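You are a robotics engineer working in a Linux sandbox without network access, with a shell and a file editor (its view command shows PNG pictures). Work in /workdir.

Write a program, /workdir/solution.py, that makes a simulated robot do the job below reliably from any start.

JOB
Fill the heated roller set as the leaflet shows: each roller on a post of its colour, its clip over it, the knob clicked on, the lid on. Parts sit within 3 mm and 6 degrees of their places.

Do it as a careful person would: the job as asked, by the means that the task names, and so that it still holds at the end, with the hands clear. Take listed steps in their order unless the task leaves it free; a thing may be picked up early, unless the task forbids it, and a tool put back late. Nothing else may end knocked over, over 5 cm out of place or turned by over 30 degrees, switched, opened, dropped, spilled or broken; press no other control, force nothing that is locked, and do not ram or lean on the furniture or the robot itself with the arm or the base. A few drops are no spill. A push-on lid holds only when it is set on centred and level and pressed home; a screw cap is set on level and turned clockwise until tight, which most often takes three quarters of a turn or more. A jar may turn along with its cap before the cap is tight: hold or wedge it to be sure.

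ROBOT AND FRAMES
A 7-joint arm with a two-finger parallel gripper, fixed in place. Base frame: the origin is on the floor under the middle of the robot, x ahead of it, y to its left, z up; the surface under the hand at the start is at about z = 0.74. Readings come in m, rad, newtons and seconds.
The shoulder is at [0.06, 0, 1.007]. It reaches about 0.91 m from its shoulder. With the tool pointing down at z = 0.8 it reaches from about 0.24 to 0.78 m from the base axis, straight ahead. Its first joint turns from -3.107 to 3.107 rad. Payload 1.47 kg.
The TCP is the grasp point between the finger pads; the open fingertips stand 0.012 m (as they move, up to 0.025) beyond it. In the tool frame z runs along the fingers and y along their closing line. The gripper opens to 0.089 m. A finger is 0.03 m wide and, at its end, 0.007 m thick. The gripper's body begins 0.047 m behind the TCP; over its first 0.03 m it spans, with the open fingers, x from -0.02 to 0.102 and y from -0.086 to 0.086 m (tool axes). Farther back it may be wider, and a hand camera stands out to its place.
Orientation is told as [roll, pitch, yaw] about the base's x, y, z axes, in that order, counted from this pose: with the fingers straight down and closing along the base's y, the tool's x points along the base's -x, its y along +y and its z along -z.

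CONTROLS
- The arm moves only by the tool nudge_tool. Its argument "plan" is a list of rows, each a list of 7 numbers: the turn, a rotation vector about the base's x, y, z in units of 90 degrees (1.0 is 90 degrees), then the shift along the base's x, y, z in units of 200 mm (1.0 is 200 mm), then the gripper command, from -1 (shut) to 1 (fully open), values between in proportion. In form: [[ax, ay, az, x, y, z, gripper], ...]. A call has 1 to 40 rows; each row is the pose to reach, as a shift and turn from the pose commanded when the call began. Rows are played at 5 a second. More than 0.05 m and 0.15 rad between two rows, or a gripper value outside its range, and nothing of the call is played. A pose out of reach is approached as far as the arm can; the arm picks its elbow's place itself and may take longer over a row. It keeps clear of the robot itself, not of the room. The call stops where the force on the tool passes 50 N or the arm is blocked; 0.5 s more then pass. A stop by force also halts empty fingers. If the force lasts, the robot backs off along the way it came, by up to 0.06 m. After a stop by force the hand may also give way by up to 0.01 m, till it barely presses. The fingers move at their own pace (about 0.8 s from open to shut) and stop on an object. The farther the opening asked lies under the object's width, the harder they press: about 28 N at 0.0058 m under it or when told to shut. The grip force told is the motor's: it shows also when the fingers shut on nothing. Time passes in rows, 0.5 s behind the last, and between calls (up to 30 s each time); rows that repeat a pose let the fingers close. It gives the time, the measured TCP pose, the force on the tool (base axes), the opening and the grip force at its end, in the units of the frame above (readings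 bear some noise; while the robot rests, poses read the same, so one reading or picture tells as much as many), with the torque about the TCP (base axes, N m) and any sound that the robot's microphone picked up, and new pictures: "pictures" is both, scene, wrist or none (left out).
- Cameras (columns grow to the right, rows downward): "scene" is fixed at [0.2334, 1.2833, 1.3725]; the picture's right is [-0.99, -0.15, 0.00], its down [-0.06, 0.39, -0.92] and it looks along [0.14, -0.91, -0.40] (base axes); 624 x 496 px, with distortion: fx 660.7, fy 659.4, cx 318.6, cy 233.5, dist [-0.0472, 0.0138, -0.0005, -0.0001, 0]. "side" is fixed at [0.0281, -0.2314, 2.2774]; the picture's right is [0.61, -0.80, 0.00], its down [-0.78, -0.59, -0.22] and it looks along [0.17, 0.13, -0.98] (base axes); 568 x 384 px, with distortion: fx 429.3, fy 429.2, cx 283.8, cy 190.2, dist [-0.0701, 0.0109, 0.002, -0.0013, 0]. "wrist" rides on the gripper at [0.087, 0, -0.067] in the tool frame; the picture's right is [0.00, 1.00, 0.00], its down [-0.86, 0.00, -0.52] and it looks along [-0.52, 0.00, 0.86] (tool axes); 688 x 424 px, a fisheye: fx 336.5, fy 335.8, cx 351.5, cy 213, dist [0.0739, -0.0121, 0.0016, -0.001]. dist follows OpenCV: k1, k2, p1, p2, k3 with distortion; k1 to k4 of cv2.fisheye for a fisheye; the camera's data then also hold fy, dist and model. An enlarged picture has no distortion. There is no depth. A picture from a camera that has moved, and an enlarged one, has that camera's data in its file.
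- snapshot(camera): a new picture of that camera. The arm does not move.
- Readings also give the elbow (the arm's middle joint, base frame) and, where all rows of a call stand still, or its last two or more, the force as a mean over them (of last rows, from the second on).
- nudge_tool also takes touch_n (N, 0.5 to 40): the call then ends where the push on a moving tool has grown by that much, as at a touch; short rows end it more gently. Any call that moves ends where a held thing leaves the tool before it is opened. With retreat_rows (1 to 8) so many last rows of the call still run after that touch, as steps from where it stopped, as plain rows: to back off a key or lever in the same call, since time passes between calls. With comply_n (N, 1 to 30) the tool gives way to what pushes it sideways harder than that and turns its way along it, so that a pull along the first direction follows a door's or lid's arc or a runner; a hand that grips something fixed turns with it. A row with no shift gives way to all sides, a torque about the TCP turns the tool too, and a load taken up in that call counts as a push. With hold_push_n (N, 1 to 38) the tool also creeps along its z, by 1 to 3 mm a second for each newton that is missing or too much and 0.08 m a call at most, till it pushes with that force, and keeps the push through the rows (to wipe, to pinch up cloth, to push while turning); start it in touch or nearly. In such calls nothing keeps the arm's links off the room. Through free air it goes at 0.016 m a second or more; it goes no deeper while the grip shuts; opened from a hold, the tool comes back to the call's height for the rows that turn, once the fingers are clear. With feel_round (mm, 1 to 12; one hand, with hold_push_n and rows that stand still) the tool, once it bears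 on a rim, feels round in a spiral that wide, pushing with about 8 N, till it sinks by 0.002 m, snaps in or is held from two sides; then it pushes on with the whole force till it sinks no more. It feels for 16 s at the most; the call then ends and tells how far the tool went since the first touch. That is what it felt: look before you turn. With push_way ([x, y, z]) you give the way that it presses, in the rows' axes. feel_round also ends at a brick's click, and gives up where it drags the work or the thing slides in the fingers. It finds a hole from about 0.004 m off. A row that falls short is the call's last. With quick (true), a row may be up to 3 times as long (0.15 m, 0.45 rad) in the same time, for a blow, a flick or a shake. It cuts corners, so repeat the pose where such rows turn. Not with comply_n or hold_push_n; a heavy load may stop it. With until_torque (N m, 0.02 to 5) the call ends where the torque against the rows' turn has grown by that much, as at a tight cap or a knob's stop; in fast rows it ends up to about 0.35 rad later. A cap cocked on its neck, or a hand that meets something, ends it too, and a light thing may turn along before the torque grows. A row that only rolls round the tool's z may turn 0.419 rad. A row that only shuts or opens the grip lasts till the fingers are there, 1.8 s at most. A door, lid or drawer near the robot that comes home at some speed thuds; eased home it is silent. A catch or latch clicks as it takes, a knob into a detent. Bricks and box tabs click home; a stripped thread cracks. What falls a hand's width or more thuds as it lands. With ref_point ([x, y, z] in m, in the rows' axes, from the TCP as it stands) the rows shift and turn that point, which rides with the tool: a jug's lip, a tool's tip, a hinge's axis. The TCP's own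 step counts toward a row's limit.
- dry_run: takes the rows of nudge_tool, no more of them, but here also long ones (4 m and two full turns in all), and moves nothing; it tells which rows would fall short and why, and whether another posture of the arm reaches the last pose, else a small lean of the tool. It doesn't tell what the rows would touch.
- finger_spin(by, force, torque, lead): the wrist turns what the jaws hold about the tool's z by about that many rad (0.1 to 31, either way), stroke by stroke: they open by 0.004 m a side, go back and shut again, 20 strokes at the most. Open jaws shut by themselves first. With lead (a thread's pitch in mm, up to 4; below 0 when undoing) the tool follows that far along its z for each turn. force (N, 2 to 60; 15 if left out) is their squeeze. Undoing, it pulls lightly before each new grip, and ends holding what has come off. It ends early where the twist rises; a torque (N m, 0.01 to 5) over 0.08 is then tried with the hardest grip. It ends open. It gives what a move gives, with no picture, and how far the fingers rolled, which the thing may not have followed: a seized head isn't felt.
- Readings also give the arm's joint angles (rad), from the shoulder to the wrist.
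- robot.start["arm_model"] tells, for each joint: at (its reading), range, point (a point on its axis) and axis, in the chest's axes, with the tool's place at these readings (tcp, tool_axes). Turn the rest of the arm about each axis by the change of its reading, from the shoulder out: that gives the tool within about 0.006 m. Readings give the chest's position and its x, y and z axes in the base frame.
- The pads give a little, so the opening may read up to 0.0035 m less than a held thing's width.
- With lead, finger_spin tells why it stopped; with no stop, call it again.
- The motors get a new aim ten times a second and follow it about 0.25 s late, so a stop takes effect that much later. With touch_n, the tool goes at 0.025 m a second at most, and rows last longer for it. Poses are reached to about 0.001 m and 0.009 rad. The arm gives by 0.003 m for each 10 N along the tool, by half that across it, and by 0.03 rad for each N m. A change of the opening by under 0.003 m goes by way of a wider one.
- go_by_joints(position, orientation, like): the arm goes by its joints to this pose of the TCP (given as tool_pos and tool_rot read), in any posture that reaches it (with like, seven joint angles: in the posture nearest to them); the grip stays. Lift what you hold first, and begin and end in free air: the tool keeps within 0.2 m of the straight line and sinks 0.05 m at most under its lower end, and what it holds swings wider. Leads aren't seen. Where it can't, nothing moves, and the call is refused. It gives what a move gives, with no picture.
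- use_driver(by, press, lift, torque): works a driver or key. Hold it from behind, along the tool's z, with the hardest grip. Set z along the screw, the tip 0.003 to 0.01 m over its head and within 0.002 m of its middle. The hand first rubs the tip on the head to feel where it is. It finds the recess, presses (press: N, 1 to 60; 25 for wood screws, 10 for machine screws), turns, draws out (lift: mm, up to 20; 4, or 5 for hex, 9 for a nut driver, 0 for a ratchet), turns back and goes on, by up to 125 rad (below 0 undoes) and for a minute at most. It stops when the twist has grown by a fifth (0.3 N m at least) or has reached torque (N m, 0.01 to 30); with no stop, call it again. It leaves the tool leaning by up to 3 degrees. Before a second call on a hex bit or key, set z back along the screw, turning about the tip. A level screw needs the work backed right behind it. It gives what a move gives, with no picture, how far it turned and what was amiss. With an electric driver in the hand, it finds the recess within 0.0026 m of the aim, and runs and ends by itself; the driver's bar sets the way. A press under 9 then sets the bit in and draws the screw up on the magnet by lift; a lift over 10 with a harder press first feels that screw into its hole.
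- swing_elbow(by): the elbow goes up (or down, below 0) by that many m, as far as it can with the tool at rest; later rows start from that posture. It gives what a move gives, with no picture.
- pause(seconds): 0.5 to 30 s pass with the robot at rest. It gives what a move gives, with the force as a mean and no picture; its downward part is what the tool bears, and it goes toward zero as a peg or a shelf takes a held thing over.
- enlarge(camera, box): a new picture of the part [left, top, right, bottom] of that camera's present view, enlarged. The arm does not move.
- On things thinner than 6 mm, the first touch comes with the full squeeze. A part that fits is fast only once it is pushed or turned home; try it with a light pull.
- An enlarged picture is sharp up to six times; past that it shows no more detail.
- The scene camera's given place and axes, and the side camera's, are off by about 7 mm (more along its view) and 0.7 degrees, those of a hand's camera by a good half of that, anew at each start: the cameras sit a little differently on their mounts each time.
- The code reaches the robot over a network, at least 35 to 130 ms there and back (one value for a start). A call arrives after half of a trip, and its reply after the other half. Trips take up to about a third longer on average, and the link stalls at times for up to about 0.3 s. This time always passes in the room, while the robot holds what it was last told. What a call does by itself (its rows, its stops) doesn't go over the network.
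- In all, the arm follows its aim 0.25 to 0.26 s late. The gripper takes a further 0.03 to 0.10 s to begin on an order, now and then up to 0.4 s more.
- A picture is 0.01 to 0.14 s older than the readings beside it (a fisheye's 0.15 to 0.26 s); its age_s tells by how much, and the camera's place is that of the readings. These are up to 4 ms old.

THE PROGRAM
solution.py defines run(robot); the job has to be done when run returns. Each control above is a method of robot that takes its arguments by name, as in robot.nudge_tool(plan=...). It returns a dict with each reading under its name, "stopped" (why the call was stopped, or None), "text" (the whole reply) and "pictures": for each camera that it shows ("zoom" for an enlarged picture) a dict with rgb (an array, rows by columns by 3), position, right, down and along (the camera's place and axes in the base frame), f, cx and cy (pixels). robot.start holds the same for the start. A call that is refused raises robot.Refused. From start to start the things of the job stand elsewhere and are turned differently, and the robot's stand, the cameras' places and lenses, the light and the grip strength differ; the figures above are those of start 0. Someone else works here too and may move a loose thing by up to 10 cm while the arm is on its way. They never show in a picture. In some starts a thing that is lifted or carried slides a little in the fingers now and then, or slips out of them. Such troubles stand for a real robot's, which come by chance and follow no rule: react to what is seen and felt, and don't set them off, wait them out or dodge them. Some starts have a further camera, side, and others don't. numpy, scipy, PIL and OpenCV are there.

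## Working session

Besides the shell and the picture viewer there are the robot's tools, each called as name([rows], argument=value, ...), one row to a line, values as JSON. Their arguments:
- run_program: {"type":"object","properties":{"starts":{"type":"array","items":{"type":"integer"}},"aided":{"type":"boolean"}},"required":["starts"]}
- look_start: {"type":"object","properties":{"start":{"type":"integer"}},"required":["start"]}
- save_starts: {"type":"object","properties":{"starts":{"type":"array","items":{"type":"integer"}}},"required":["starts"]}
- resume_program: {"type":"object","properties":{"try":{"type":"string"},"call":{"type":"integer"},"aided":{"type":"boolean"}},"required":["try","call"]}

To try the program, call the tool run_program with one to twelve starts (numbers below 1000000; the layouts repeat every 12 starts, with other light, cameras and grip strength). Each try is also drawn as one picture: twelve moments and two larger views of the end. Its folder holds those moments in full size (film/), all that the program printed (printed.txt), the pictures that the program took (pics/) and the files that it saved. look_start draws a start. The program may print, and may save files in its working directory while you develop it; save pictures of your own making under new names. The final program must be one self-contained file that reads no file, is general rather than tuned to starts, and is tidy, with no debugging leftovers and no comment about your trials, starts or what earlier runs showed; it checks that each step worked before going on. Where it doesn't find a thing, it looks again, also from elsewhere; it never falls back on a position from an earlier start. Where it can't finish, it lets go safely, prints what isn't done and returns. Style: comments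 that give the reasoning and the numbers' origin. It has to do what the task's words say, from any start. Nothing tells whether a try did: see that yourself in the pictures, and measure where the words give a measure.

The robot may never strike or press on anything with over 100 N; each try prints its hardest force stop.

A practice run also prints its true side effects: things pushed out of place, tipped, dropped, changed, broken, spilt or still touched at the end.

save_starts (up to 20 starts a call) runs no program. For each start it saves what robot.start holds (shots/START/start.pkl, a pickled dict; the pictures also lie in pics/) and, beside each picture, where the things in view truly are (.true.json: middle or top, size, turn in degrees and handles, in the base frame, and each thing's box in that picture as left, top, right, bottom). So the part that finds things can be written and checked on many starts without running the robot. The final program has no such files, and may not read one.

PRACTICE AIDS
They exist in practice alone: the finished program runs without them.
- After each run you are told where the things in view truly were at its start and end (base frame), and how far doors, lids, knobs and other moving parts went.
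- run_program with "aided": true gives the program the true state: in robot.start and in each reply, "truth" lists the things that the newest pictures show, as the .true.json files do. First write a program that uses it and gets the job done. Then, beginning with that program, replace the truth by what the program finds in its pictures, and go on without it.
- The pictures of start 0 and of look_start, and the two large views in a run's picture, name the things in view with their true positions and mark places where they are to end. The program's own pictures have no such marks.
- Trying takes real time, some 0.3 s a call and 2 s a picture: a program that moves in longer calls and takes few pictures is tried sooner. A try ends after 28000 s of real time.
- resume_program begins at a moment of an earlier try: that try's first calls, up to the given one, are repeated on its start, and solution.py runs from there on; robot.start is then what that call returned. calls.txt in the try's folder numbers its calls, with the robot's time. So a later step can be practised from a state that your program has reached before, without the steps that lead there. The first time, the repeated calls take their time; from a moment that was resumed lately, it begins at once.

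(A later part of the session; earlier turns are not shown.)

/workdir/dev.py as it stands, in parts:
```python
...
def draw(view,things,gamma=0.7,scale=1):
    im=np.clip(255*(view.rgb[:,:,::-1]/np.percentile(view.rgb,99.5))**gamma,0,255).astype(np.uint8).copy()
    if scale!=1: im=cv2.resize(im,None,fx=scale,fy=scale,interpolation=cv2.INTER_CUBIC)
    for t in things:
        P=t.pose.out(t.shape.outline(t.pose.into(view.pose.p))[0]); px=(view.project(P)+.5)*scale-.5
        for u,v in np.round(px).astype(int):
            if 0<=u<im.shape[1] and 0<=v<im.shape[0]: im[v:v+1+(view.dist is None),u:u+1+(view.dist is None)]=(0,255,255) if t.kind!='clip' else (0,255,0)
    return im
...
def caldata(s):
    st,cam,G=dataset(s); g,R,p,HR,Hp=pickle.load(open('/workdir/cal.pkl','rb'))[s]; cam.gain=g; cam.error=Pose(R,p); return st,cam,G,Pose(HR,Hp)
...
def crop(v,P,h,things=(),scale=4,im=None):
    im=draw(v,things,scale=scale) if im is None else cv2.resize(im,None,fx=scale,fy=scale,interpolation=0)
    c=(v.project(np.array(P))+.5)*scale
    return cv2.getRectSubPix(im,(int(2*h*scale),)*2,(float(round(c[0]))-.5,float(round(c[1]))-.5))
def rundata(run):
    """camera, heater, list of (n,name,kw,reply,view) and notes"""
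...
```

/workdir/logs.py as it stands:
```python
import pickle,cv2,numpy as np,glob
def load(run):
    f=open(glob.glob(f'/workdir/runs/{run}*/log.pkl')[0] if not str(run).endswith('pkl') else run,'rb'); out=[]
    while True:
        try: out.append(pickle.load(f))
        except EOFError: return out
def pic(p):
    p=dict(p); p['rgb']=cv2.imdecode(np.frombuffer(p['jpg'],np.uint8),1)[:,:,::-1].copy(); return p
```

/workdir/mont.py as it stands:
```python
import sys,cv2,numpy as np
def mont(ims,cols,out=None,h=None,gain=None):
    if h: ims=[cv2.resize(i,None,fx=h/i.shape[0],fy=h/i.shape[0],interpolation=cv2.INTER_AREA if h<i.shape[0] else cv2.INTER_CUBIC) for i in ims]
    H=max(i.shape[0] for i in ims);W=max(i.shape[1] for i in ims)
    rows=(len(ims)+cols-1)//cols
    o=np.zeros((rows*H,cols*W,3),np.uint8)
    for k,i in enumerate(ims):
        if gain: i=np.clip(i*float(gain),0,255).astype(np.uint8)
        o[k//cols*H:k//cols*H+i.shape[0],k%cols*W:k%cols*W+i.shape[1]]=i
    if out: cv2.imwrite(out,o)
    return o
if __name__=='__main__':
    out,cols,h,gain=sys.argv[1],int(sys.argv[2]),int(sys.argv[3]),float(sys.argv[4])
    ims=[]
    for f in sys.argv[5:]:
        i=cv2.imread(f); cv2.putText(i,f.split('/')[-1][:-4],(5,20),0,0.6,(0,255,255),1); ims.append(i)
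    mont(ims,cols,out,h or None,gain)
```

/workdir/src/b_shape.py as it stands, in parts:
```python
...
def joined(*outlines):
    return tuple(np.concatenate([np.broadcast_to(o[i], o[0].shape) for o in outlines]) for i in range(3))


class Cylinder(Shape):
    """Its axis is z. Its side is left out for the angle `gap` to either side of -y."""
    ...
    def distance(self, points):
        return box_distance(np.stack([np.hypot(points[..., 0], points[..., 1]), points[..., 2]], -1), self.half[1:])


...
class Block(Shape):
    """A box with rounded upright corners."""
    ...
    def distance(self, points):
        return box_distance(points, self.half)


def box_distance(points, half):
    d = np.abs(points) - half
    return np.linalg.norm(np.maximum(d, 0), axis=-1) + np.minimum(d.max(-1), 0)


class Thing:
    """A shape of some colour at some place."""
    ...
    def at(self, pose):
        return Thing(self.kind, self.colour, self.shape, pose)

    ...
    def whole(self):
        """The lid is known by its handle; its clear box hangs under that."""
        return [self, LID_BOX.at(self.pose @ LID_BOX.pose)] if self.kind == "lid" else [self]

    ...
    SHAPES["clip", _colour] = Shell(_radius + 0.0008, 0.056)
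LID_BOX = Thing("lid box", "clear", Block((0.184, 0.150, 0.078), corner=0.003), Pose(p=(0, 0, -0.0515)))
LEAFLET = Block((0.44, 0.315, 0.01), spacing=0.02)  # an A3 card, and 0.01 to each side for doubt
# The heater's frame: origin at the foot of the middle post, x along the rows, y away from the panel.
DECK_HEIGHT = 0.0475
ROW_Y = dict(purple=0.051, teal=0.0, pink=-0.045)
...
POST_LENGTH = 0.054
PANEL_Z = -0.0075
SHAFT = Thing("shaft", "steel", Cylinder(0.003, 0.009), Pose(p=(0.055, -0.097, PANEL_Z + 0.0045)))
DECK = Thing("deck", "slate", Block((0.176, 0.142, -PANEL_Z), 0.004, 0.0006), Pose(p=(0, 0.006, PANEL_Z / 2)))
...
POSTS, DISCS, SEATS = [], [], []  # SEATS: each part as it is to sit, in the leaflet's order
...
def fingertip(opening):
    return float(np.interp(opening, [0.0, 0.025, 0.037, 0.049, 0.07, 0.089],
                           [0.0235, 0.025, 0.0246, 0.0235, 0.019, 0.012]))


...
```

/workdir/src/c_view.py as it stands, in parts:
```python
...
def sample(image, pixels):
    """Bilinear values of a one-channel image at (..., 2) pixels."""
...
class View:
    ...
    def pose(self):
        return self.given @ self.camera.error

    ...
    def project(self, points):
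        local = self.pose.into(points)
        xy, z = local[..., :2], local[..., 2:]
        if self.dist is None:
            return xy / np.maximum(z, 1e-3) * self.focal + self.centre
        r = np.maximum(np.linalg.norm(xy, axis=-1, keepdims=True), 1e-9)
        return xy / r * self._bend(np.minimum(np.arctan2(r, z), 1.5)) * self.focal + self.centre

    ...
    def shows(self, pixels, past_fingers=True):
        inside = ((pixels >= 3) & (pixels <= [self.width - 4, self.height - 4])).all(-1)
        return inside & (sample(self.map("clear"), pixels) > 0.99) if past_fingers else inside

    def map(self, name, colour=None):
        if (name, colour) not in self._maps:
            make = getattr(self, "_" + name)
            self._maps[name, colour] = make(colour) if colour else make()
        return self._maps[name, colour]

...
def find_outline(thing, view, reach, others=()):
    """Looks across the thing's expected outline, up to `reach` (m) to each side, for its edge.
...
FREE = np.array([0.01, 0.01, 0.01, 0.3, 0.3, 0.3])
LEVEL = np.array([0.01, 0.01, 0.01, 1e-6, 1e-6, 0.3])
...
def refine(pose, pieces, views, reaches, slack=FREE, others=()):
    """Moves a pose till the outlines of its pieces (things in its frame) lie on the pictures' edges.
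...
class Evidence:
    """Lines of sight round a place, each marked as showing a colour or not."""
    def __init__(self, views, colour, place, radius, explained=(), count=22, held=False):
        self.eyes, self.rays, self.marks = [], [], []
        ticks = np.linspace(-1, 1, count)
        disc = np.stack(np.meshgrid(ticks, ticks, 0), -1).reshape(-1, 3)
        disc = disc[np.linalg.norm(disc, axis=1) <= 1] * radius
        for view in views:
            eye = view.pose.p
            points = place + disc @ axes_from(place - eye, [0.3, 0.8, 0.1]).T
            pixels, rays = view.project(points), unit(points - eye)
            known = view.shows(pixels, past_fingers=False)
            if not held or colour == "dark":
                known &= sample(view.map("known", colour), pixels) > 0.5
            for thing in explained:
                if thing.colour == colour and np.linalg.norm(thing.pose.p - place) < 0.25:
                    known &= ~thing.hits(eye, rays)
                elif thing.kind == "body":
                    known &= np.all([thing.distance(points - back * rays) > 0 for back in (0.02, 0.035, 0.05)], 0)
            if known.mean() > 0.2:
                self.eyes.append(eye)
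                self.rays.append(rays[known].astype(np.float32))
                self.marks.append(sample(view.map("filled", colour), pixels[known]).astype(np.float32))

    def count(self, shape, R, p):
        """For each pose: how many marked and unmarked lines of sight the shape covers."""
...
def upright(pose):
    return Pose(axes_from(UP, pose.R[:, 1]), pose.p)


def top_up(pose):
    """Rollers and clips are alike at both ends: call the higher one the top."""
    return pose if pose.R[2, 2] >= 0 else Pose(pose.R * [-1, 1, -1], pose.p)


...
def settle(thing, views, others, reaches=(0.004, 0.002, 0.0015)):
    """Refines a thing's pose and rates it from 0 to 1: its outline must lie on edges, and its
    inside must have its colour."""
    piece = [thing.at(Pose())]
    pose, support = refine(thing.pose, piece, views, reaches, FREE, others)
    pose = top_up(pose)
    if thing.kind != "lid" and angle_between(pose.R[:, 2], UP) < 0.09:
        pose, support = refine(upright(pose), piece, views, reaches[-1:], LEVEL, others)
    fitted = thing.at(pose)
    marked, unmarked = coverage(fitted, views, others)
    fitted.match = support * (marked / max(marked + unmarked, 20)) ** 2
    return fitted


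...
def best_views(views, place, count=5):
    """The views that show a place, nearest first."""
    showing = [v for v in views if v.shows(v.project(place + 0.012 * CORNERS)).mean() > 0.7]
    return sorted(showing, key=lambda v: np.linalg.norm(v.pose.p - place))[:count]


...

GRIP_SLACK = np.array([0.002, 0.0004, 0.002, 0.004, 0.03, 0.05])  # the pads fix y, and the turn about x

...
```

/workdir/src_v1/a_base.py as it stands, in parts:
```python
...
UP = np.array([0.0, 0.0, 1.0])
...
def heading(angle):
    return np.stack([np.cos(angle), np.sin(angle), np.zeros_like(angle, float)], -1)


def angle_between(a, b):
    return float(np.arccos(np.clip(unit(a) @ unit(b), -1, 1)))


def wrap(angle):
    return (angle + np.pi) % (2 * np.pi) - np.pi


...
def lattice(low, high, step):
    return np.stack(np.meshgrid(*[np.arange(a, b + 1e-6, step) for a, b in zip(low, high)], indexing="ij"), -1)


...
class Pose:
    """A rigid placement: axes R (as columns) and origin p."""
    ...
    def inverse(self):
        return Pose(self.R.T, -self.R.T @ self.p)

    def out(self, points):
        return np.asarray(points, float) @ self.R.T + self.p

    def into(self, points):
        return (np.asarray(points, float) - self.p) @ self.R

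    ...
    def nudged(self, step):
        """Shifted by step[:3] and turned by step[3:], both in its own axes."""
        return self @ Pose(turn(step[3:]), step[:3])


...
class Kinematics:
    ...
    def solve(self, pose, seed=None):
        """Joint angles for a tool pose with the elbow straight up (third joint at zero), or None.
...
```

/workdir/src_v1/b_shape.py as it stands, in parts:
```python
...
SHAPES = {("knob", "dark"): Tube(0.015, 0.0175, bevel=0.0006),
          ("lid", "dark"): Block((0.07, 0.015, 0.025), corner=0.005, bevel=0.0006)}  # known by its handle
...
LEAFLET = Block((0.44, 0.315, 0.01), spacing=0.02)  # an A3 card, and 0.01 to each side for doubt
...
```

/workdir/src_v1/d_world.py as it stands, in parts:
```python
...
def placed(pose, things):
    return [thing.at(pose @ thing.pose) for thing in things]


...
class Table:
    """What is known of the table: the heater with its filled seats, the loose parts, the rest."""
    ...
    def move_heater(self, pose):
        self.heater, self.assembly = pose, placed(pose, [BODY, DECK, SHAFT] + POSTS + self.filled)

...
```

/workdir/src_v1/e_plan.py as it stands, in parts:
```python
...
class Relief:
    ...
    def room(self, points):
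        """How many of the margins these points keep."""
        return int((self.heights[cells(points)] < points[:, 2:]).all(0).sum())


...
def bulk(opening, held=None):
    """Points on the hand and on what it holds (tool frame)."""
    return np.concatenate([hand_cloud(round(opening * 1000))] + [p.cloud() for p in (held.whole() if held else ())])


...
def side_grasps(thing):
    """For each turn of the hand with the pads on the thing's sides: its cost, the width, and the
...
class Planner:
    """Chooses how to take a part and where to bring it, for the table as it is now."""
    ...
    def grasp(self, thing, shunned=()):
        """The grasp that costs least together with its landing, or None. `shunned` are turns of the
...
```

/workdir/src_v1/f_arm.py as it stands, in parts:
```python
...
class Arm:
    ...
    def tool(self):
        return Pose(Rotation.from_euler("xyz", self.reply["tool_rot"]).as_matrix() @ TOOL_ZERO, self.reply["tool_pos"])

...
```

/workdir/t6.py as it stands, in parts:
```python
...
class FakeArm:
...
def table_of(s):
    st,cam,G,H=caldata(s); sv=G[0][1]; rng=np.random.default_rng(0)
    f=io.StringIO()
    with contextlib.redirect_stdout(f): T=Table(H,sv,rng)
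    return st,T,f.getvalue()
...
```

View /workdir/v/a.png

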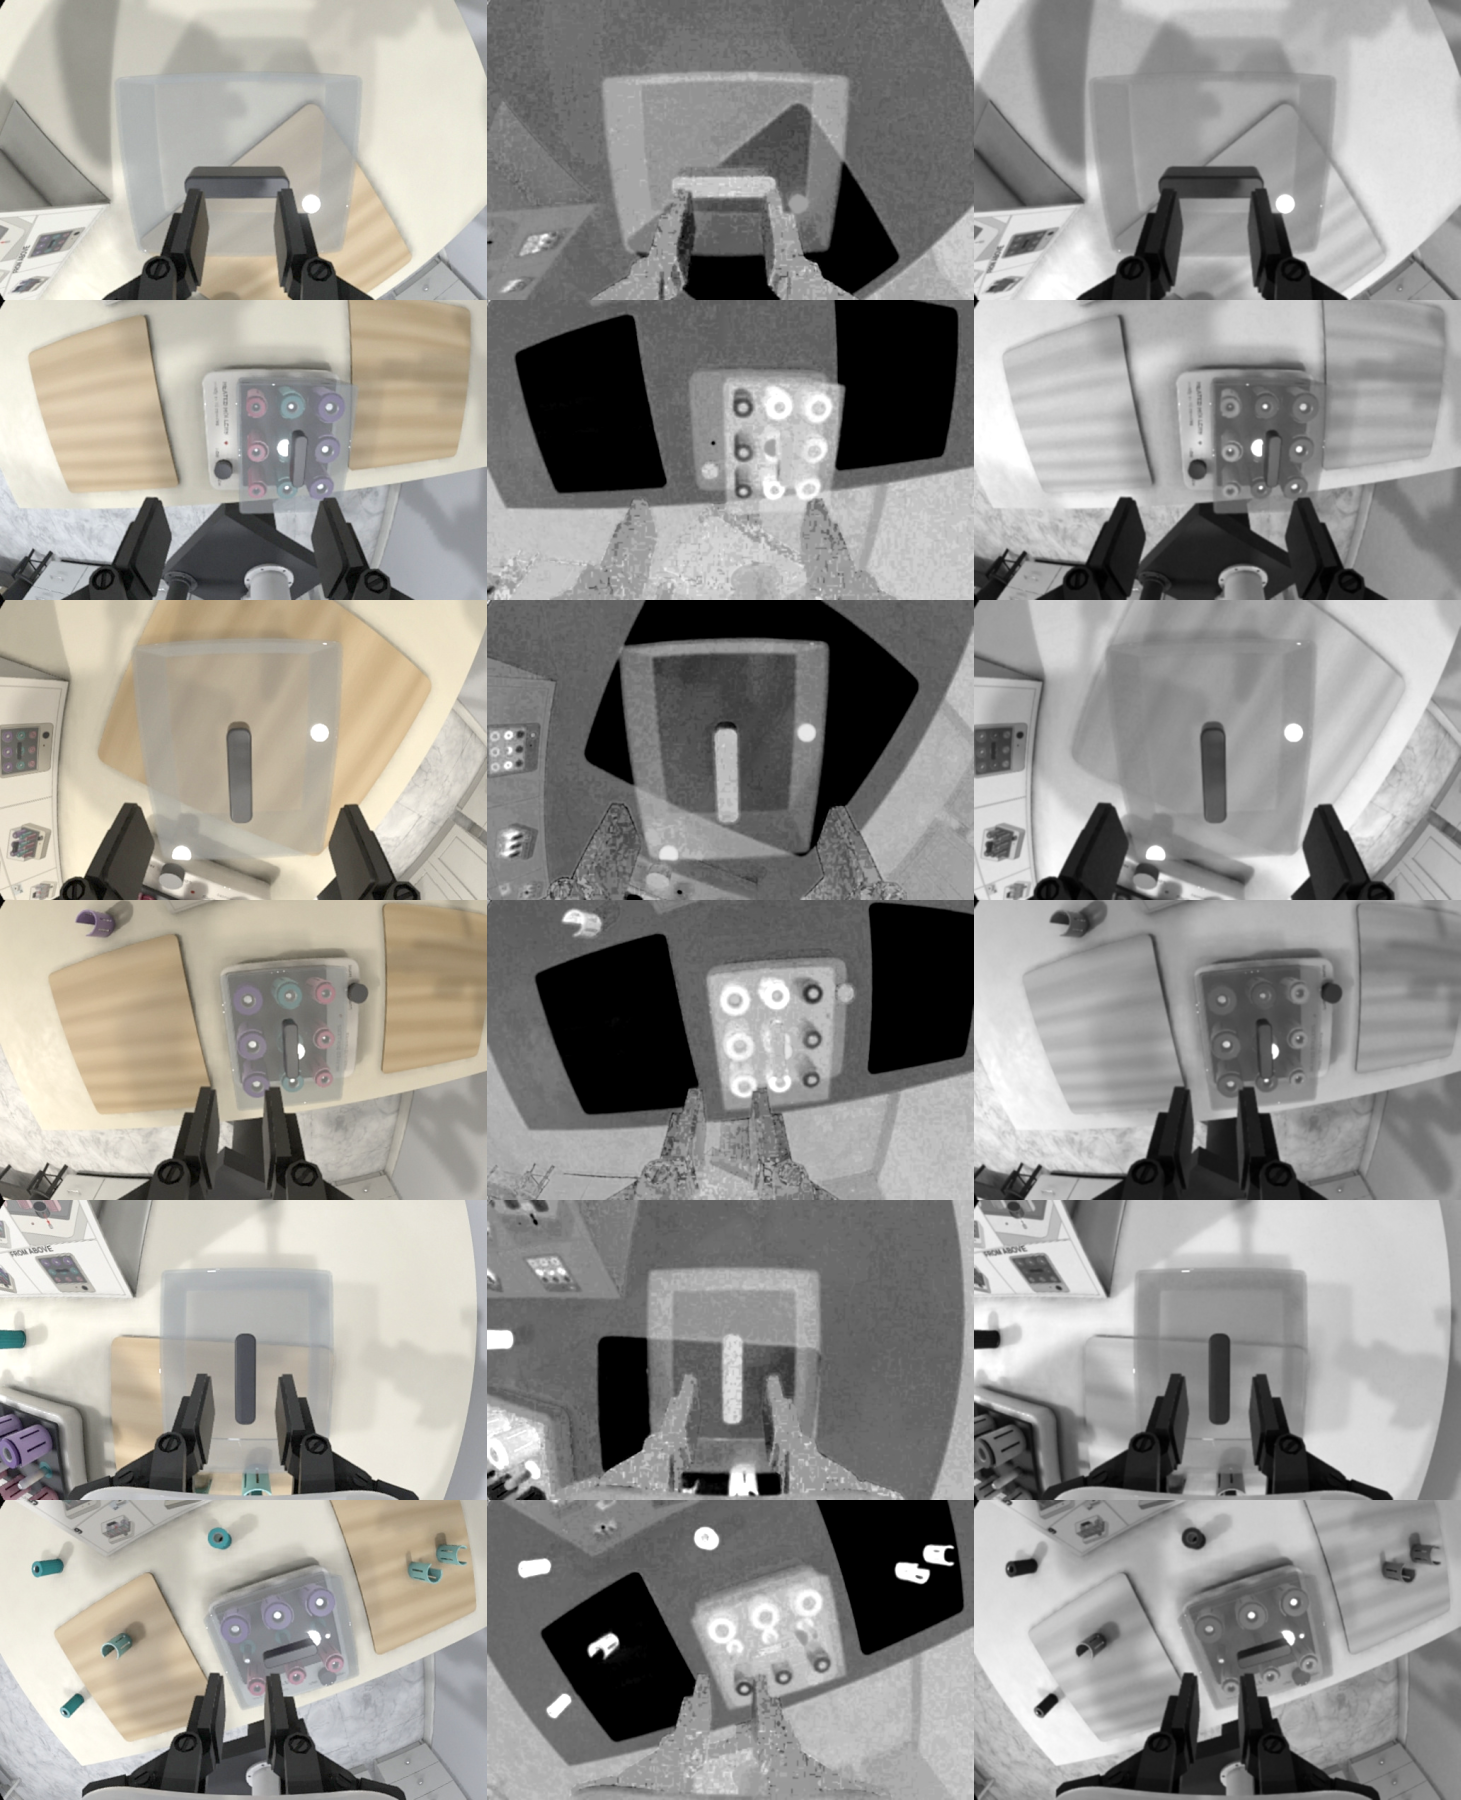

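```bash
cd /workdir && python - <<'E'
s=open('src/b_shape.py').read()
s=s.replace('''def box_distance(points, half):''','''class Hood(Block):
    """A clear box, open below. Through its top shows the lower edge of the walls that face away."""

    def __init__(self, size, wall):
        super().__init__(size, corner=2 * wall, bevel=wall / 2)
        inside = Block(np.array(size) - [2 * wall, 2 * wall, 0], corner=4 * wall).edges
        low = (inside.face_a + inside.face_b)[:, 2] < 0
        self.rim, self.outward = inside.points[low], (inside.face_a + inside.face_b + UP)[low]

    def outline(self, eye):
        away = ((self.rim - eye) * self.outward).sum(1) > 0.02
        rim = self.rim[away], -self.outward[away], np.cross(UP, self.outward[away])
        return joined(super().outline(eye), rim)


def box_distance(points, half):''')
open('src/b_shape.py','w').write(s)
E
cat > u10.py <<'E'
from dev import *
ims=[]; data=[]
for run in ('010_start7','010_start4','010_start9'):
  L,cam,H,V,N=rundata(run); ical=[i for n,k,r,i in N if k=='cal'][0]
  n,k,r,i=[x for x in N if x[1]=='look' and x[2][0]=='lid'][0]
  data.append((Pose(r[4],r[5]),best_views(V[:ical-5],r[5],5)+V[i-2:i]))
  data.append((H@SEATS[-1].pose,V[-4:]))
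han=SEATS[-1].at(Pose())
size=np.array([0.184,0.150,0.076]); top=-0.0125
for it in range(3):
  box=Thing('lid box','clear',Hood(size,0.002),Pose(p=(0,0,top-size[2]/2)))
  JJ=[];EE=[]
  for j,(P,vs) in enumerate(data):
    P,s=refine(P,[han,box],vs,(0.008,0.004,0.002,0.0015)); data[j]=(P,vs)
    if it==2: print(P.p*1e3,np.degrees(angle_between(P.R[:,2],UP)),s); ims.append(crop(vs[0],P.p-0.03*UP,170,placed(P,[han,box]),scale=2))
    for v in vs:
      for pc in (han,box):
        pts,pl,c=find_outline(pc.at(P@pc.pose),v,0.002); loc=P.into(pts); nn=pl@P.R; e=((pts-v.pose.p)*pl).sum(1)
        J=np.zeros((len(e),36+6)); J[:,6*j:6*j+6]=np.c_[nn,np.cross(loc,nn)]
        if pc is box:
            low=loc[:,2]<top-size[2]+0.002; inner=low&((nn*loc)[:,:2].sum(1)<0)
            J[:,36]=nn[:,0]*np.sign(loc[:,0])/2; J[:,37]=nn[:,1]*np.sign(loc[:,1])/2; J[:,38]=-nn[:,2]*low; J[:,39]=nn[:,2]
            J[:,40]=inner*np.hypot(*nn.T[:2])
        JJ.append(J);EE.append(e)
  J=np.concatenate(JJ);e=np.concatenate(EE); x=np.zeros(42)
  for _ in range(8):
    w=1/(1+((e+J@x)/0.0006)**2); x=np.linalg.lstsq(J*w[:,None],-e*w,rcond=None)[0]
  print((size+x[36:39])*1e3,(top+x[39])*1e3,2+x[40]*1e3); size=size+x[36:39]; top+=x[39]
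mont(ims,3,'v/a.png',h=520)
E
export OMP_NUM_THREADS=1 OPENBLAS_NUM_THREADS=1; python u10.py
```

```text
[184.12 150.13  77.44] -12.884979868029255 2.039975376001501
[184.15 150.18  77.96] -13.00469281831352 2.0822593886286267
[762.57 194.09 837.41] 3.6653384887212574 0.8693771626297578
[376.63 246.04 870.54] 0.41072326198560033 0.6276359600443951
[869.12 109.02 838.72] 0.22549057952095686 0.9031754294638209
[506.86 330.25 870.4 ] 0.21600060368659302 0.6172972972972973
[ 596.97 -487.38  838.56] 0.06792057226166877 0.8954562246028814
[ 434.13 -152.88  870.7 ] 0.3828626490055178 0.619934282584885
[184.14 150.2   78.2 ] -12.98351150279257 2.0797566526874847
```

```bash
cd /workdir && python - <<'E'
s=open('src/b_shape.py').read()
s=s.replace('Block((0.184, 0.150, 0.078), corner=0.003), Pose(p=(0, 0, -0.0515))','Hood((0.184, 0.150, 0.078), 0.002), Pose(p=(0, 0, -0.052))')
s=s.replace('DECK_HEIGHT = 0.0475','DECK_HEIGHT = 0.048').replace('PANEL_Z = -0.0075','PANEL_Z = -0.008').replace('Cylinder(0.003, 0.009), Pose(p=(0.055, -0.097, PANEL_Z + 0.0045))','Cylinder(0.003, 0.01), Pose(p=(0.055, -0.097, PANEL_Z + 0.005))')
open('src/b_shape.py','w').write(s)

s=open('src/c_view.py').read()
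s=s.replace('''            known = view.shows(pixels, past_fingers=False)
            if not held or colour == "dark":
                known &= sample(view.map("known", colour), pixels) > 0.5
''','''            known = view.shows(pixels)
            if not held:
                known &= sample(view.map("known", colour), pixels) > 0.5
''')
s=s.replace('''                elif thing.kind == "body":
                    known &= np.all([thing.distance(points - back * rays) > 0 for back in (0.02, 0.035, 0.05)], 0)
''','''                if thing.kind in ("body", "lid"):
                    nearer = points - np.array([0.02, 0.035, 0.05, 0.08, 0.12])[:, None, None] * rays
                    known &= (thing.whole()[-1].distance(nearer) > 0).all(0)
''')
s=s.replace('''    piece = [thing.at(Pose())]
    pose, support = refine(thing.pose, piece, views, reaches, FREE, others)
    pose = top_up(pose)
    if thing.kind != "lid" and angle_between(pose.R[:, 2], UP) < 0.09:
        pose, support = refine(upright(pose), piece, views, reaches[-1:], LEVEL, others)
''','''    pieces = thing.at(Pose()).whole()
    pose, support = refine(thing.pose, pieces, views, (0.008,) * (thing.kind == "lid") + reaches, FREE, others)
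    pose = top_up(pose)
    if thing.kind != "lid" and angle_between(pose.R[:, 2], UP) < 0.09:
        pose, support = refine(upright(pose), pieces, views, reaches[-1:], LEVEL, others)
''')
a=s.index('GRIP_SLACK =')
s=s[:a]+'''GRIP_SLACK = np.array([0.006, 0.001, 0.006, 0.004, 0.1, 0.1])  # the pads fix y, and the turn about x


def locate_in_hand(held, view, others, rng):
    """Where a held thing (tool frame) really is. It may have slid along the pads, swivelled between
    them or rolled."""
    def fit(guess):
        slack = GRIP_SLACK * dict(knob=0.2, lid=[1, 1, 1, 1, 1, 0.2]).get(held.kind, 1)  # little of the knob shows
        reaches = (0.01,) * (held.kind == "lid") + (0.004, 0.002, 0.001, 0.001)
        pose, support = refine(view.tool, guess.whole(), [view], reaches, slack, others)
        fitted = held.at(view.tool.inverse() @ pose @ guess.pose)
        fitted.match = support
        return fitted

    def slipped(x, z, swivel, roll):
        return Pose().nudged([x, 0, z, 0, swivel, 0]) @ held.pose.nudged([0, 0, 0, 0, 0, roll])

    near = fit(held)
    if near.match > 0.8 or held.kind == "knob":
        return near
    if held.kind == "lid":
        slips = [(x, 0, swivel, 0) for x in (-0.012, 0, 0.012) for swivel in (-0.3, -0.15, 0, 0.15, 0.3)]
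    else:
        evidence = Evidence([view], held.colour, view.tool.out(held.pose.p), 0.06, others, count=36, held=True)
        spread, slips = np.array([0.008, 0.008, 0.3, 0.3 * (held.kind == "clip")]), np.zeros((1, 4))
        for scale in (1.0, 0.5, 0.25, 0.12):
            slips = slips[rng.integers(len(slips), size=300)] + rng.normal(size=(300, 4)) * spread * scale
            poses = [view.tool @ slipped(*slip) for slip in slips]
            marked, unmarked = evidence.count(held.shape, np.array([p.R for p in poses]), np.array([p.p for p in poses]))
            slips = slips[np.argsort(unmarked - marked)[:6]]
    far = max((fit(held.at(slipped(*slip))) for slip in slips), key=lambda thing: thing.match)
    return far if far.match > near.match + 0.1 else near


def clip_turn(clip, view):
    """How far a clip on its roller is turned from its pose, or None if there is none. Seen from
    straight above, its rim is a ring round the roller, broken at the gap."""
    angles = np.radians(np.arange(-180, 180, 0.5))
    centres = lattice([-0.0025, -0.0025, 0], [0.0025, 0.0025, 0], 0.00025).reshape(-1, 1, 3) + clip.shape.half * UP
    inside, outside = (
        sample(view.map("mask", clip.colour), view.project(clip.pose.out(centres + radius * heading(angles - np.pi / 2))))
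        for radius in (clip.shape.radius - 0.0005, clip.shape.radius + 0.0007))
    in_gap = np.abs(wrap(angles - angles[::4, None])) < clip.shape.gap
    merit = inside @ np.where(in_gap, -1.0, 1.0).T - outside.sum(1, keepdims=True)
    full = (~in_gap[0]).sum()
    print("   ring", round(merit.max() / full, 2), np.round(centres[merit.max(1).argmax(), 0, :2] * 1e3, 1))  #D
    if merit.max() < 0.6 * full:
        return None
    weights = np.maximum(merit - merit.max() + 0.03 * full, 0).sum(0)
    return float(np.angle(weights @ np.exp(1j * angles[::4])))
'''
open('src/c_view.py','w').write(s)
E
cat t6.py
```

```text
from dev import *
import io,contextlib
class FakeArm:
    def __init__(s,st): s.model=Kinematics(st); s.joints=np.array([0.3,0,0,1.7,0,1.4,0])
def table_of(s):
    st,cam,G,H=caldata(s); sv=G[0][1]; rng=np.random.default_rng(0)
    f=io.StringIO()
    with contextlib.redirect_stdout(f): T=Table(H,sv,rng)
    return st,T,f.getvalue()
if __name__=='__main__':
  for s in map(int,sys.argv[1:]):
    t0=time.time(); st,T,txt=table_of(s); t1=time.time()
    print('start',s,len(T.loose),round(t1-t0,1),[(l.split()[1],l.split()[-2]) for l in txt.splitlines() if 'knob' in l or 'lid' in l or l.endswith(' 0')])
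    P=Planner(FakeArm(st),T); print('  relief',round(time.time()-t1,1))
    im=np.clip((P.relief.heights[::2,::2,0]-0.72)*1500,0,255).astype(np.uint8); im=cv2.applyColorMap(im,cv2.COLORMAP_TURBO)
    for i,j in zip(*cells(T.level_places)): im[i//2,j//2]=255
    for i,j in zip(*cells(np.array(P.spots))): cv2.circle(im,(j//2,i//2),6,(255,255,255))
    cv2.imwrite(f'v/m{s}.png',im[::-1,::-1][:620,60:940])
    for t in T.loose:
        t1=time.time(); g=P.grasp(t); dt=time.time()-t1
        if g is None: print('   NONE',t,t.pose.p,np.degrees(t.tilt())); continue
        if g.cost>1.6 or dt>2:
            l=P.landing(t.at(g.tool.inverse()),g.width)
            print('  ',t,t.pose.p,round(np.degrees(t.tilt())),'cost',round(g.cost,2),'tilt',round(np.degrees(angle_between((t.pose@g.tool).R[:,2],-UP))),round(np.degrees(angle_between((l.pose@g.tool).R[:,2],-UP))),'seat' if l.seat else 'table',round(g.width*1e3),round(g.opening*1e3),round(dt,1))
```

```bash
cd /workdir && cat > u11.py <<'E'
from t6 import *
st,T,txt=table_of(2); print(txt[-500:]); _,cam,G,H=caldata(2)
t=min(T.loose,key=lambda t:np.linalg.norm(t.pose.p[:2]-[0.49,-0.56])); print(t,t.pose.p,t.pose.R, T.leaflet[0].pose.into(t.pose.p))
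vs=best_views([v for g in G for v in g[1] if v.dist is not None],t.pose.p,4)
mont([draw(v,[t]+T.leaflet) for v in vs],2,'v/a.png')
E
export OMP_NUM_THREADS=1 OPENBLAS_NUM_THREADS=1; python u11.py
```

```text
8] 0 0.76 3
   saw teal clip [ 0.28 -0.43  0.77] 0 0.63 2
   saw teal clip [ 0.31 -0.1   0.77] 0 0.59 1
   saw pink roller [0.28 0.23 0.77] 0 0.98 3
   saw pink roller [0.26 0.02 0.77] 0 0.96 2
   saw pink roller [0.49 0.45 0.77] 0 0.94 1
   saw pink clip [ 0.49 -0.56  0.76] 90 0.9 3
   saw pink clip [ 0.33 -0.44  0.78] 0 0.73 2
   saw pink clip [ 0.27 -0.34  0.78] 0 0.51 1
   saw lid [ 0.53 -0.36  0.84] 0 0.68 1
   saw knob [ 0.4  -0.24  0.76] 0 0.78 1
   saw knob [ 0.46 -0.02  0.79] 24 0.37 0

pink clip [ 0.49 -0.56  0.76] [[ 0.86 -0.49  0.12]
 [-0.1   0.07  0.99]
 [-0.5  -0.87  0.01]] [ 0.54 -0.2   0.1 ]
```

View /workdir/v/a.png

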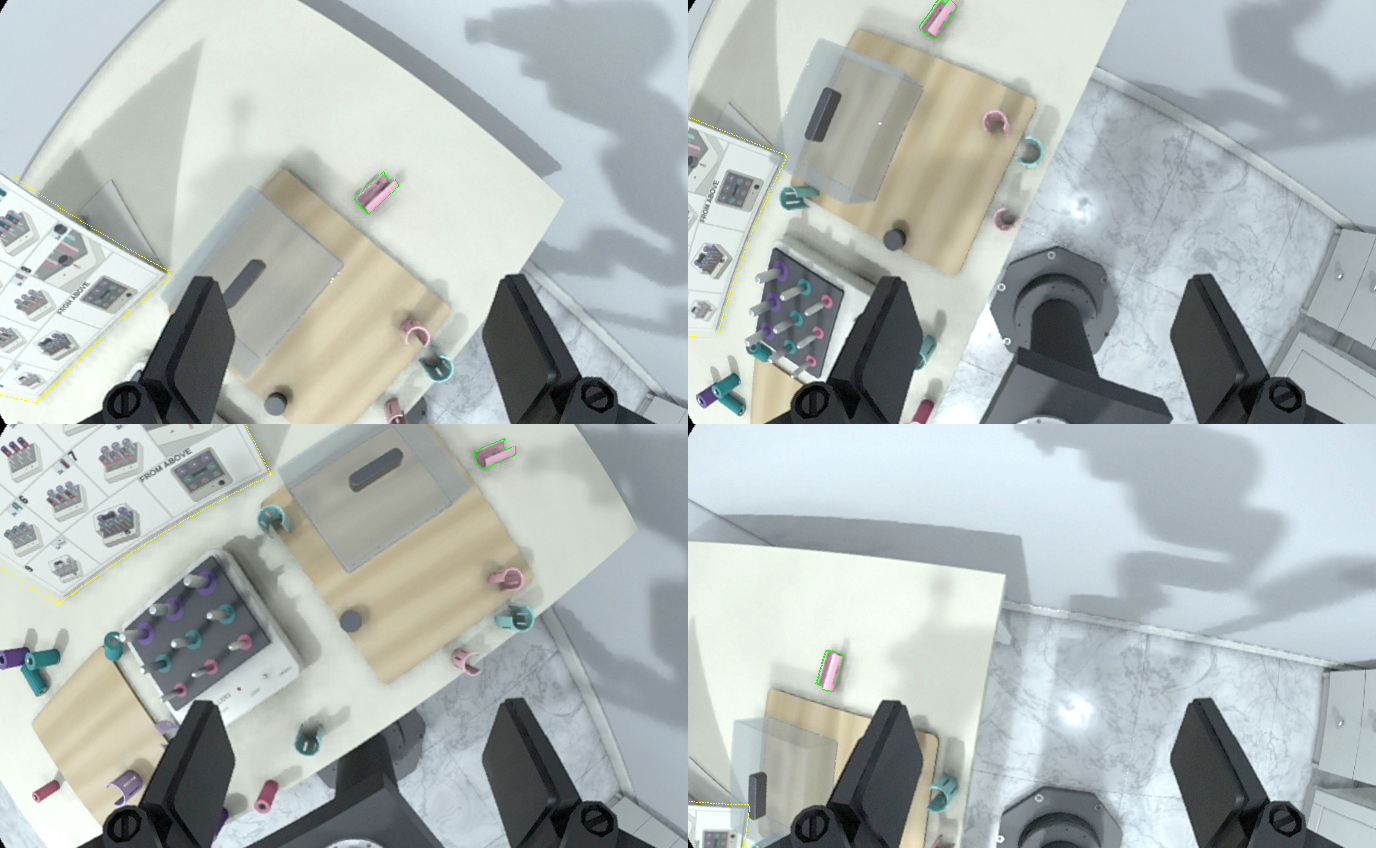

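```bash
cd /workdir && cat > mk.py <<'E'
from t6 import *
out={}
for s in map(int,sys.argv[2:]):
    st,T,txt=table_of(s); print(s,len(T.loose),[(l.split()[1],l.split()[-2]) for l in txt.splitlines() if 'knob' in l or 'lid' in l or l.endswith(' 0')],'min',round(min(t.match for t in T.loose),2),flush=True)
    pickle.dump(({k:v for k,v in st.items() if k!='pictures'},(T.heater.R,T.heater.p),[(t.kind,t.colour,t.pose.R,t.pose.p) for t in T.loose],[(t.pose.R,t.pose.p) for t in T.leaflet],T.ground[::4,::4],T.level_places),open(f'tab{s}.pkl','wb'))
E
cat >> t6.py <<'E'
def quick(s):
    st,H,loose,lf,g,lp=pickle.load(open(f'/workdir/tab{s}.pkl','rb'))
    T=Table.__new__(Table); T.rng=np.random.default_rng(0); T.filled=[]; T.ground=np.float32(np.kron(g,np.ones((4,4)))); T.level_places=lp
    T.leaflet=[Thing('leaflet','white',LEAFLET,Pose(*a)) for a in lf]; T.loose=[Thing(k,c,SHAPES[k,c],Pose(R,p)) for k,c,R,p in loose]; T.move_heater(Pose(*H))
    return st,T
E
export OMP_NUM_THREADS=1 OPENBLAS_NUM_THREADS=1; (python mk.py x 0 1 2 3 4 5 & python mk.py x 6 7 8 9 10 11; wait)
cat > u11.py <<'E'
from t6 import *
st,T=quick(2); t=min(T.loose,key=lambda t:np.linalg.norm(t.pose.p[:2]-[0.49,-0.56])); P=Planner(FakeArm(st),T); print(t.pose.p*1e3,P.model.shoulder,P.grasp(t))
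for cost,width,spin,depths in side_grasps(t):
    R=t.pose.R@spin.R@depths[0][1].R
    if -R[2,2]>0.2 and abs(R[2,1])<0.01:
        o=[]
        for sh,tip in depths:
            tool=(spin@tip).nudged([0,0,-fingertip(width),0,0,0]); op=width+0.016
            o.append(P.relief.room((t.pose@tool).out(bulk(op)+(fingertip(width)-fingertip(op))*UP)))
        print(R[:,2],R[2,0].round(1),''.join(map(str,o)),P.model.solve(t.pose@tool))
E
python u11.py
```

```text
0 20 [('lid', '0.69'), ('knob', '0.81'), ('knob', '0.31'), ('knob', '0.3')] min 0.46
6 20 [('lid', '0.63'), ('knob', '0.83')] min 0.46
1 20 [('lid', '0.61'), ('knob', '0.83'), ('knob', '0.38')] min 0.44
7 20 [('lid', '0.7'), ('knob', '0.82')] min 0.53
2 20 [('lid', '0.68'), ('knob', '0.78'), ('knob', '0.37')] min 0.47
8 20 [('lid', '0.65'), ('knob', '0.8'), ('knob', '0.31')] min 0.45
3 20 [('lid', '0.63'), ('knob', '0.85'), ('knob', '0.33')] min 0.41
9 20 [('lid', '0.7'), ('knob', '0.82')] min 0.5
4 20 [('lid', '0.61'), ('knob', '0.82')] min 0.61
10 20 [('lid', '0.66'), ('knob', '0.74')] min 0.64
5 20 [('lid', '0.62'), ('knob', '0.75')] min 0.36
11 20 [('lid', '0.68'), ('knob', '0.83')] min 0.43
[ 485.49 -559.38  755.47] [0.06 0.   1.01] None
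[ 0.12  0.96 -0.25] -1.0 000000000000 None
[ 0.12  0.96 -0.25] -1.0 000000000000 None
[ 0.11  0.86 -0.49] -0.9 000000000000 None
[ 0.11  0.86 -0.49] -0.9 000000000000 None
[ 0.09  0.71 -0.7 ] -0.7 000000000000 None
[ 0.09  0.71 -0.7 ] -0.7 000000000000 None
[ 0.06  0.5  -0.86] -0.5 00000033333 None
[ 0.06  0.5  -0.86] -0.5 00000033333 None
[ 0.03  0.26 -0.96] -0.3 030303333 None
[ 0.03  0.26 -0.96] -0.3 030303333 None
[ 0.    0.01 -1.  ] -0.0 333333333333333333 [-0.93  1.1   0.    0.89  0.01  1.16  0.77]
[ 0.    0.01 -1.  ] -0.0 333333333333333333 [-0.92  1.1   0.    0.88  0.01  1.16  0.77]
[-0.03 -0.25 -0.97] 0.3 030303333 [-0.85  0.85  0.    1.4  -0.28  0.74  1.03]
[-0.03 -0.25 -0.97] 0.3 030303333 [-0.85  0.85  0.    1.39 -0.28  0.74  1.03]
[-0.06 -0.49 -0.87] 0.5 00000000000 [-0.84  0.81  0.    1.53 -0.75  0.58  1.45]
[-0.06 -0.49 -0.87] 0.5 00000000000 [-0.84  0.81  0.    1.53 -0.75  0.58  1.45]
[-0.08 -0.7  -0.71] 0.7 00000000000 [-0.77  0.79  0.    1.63 -1.31  0.62  2.01]
[-0.09 -0.7  -0.71] 0.7 00000000000 [-0.77  0.79  0.    1.63 -1.31  0.62  2.  ]
[-0.1  -0.86 -0.51] 0.9 000000000000 [-0.69  0.82  0.    1.67 -1.66  0.82  2.37]
[-0.11 -0.86 -0.51] 0.9 000000000000 [-0.69  0.83  0.    1.67 -1.66  0.82  2.37]
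[-0.12 -0.96 -0.27] 1.0 000000000000 [-0.61  0.92  0.    1.66 -1.85  1.09  2.59]
[-0.12 -0.96 -0.27] 1.0 000000000000 [-0.61  0.93  0.    1.66 -1.85  1.09  2.59]
[-0.12 -0.96 -0.27] -1.0 000000000000 [-0.61  0.92  0.    1.66 -1.85  1.09 -0.55]
[-0.12 -0.96 -0.27] -1.0 000000000000 [-0.61  0.93  0.    1.66 -1.85  1.09 -0.55]
[-0.1  -0.86 -0.51] -0.9 000000000000 [-0.69  0.82  0.    1.67 -1.66  0.82 -0.77]
[-0.11 -0.86 -0.51] -0.9 000000000000 [-0.69  0.83  0.    1.67 -1.66  0.82 -0.77]
[-0.08 -0.7  -0.71] -0.7 00000000000 [-0.77  0.79  0.    1.63 -1.31  0.62 -1.13]
[-0.09 -0.7  -0.71] -0.7 00000000000 [-0.77  0.79  0.    1.63 -1.31  0.62 -1.14]
[-0.06 -0.49 -0.87] -0.5 00000000000 [-0.84  0.81  0.    1.53 -0.75  0.58 -1.69]
[-0.06 -0.49 -0.87] -0.5 00000000000 [-0.84  0.81  0.    1.53 -0.75  0.58 -1.69]
[-0.03 -0.25 -0.97] -0.3 000000000 [-0.85  0.85  0.    1.4  -0.28  0.74 -2.11]
[-0.03 -0.25 -0.97] -0.3 000000000 [-0.85  0.85  0.    1.39 -0.28  0.74 -2.11]
[ 0.    0.01 -1.  ] 0.0 233233233233233233 [-0.93  1.1   0.    0.89  0.01  1.16 -2.38]
[ 0.    0.01 -1.  ] 0.0 233233233233233233 [-0.92  1.1   0.    0.88  0.01  1.16 -2.37]
[ 0.03  0.26 -0.96] 0.3 030303333 None
[ 0.03  0.26 -0.96] 0.3 030303333 None
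[ 0.06  0.5  -0.86] 0.5 00000033333 None
[ 0.06  0.5  -0.86] 0.5 00000033333 None
[ 0.09  0.71 -0.7 ] 0.7 000003303333 None
[ 0.09  0.71 -0.7 ] 0.7 000003303333 None
[ 0.11  0.86 -0.49] 0.9 000000300303 None
[ 0.11  0.86 -0.49] 0.9 000000300303 None
[ 0.12  0.96 -0.25] 1.0 000000000000 None
[ 0.12  0.96 -0.25] 1.0 000000000000 None
```

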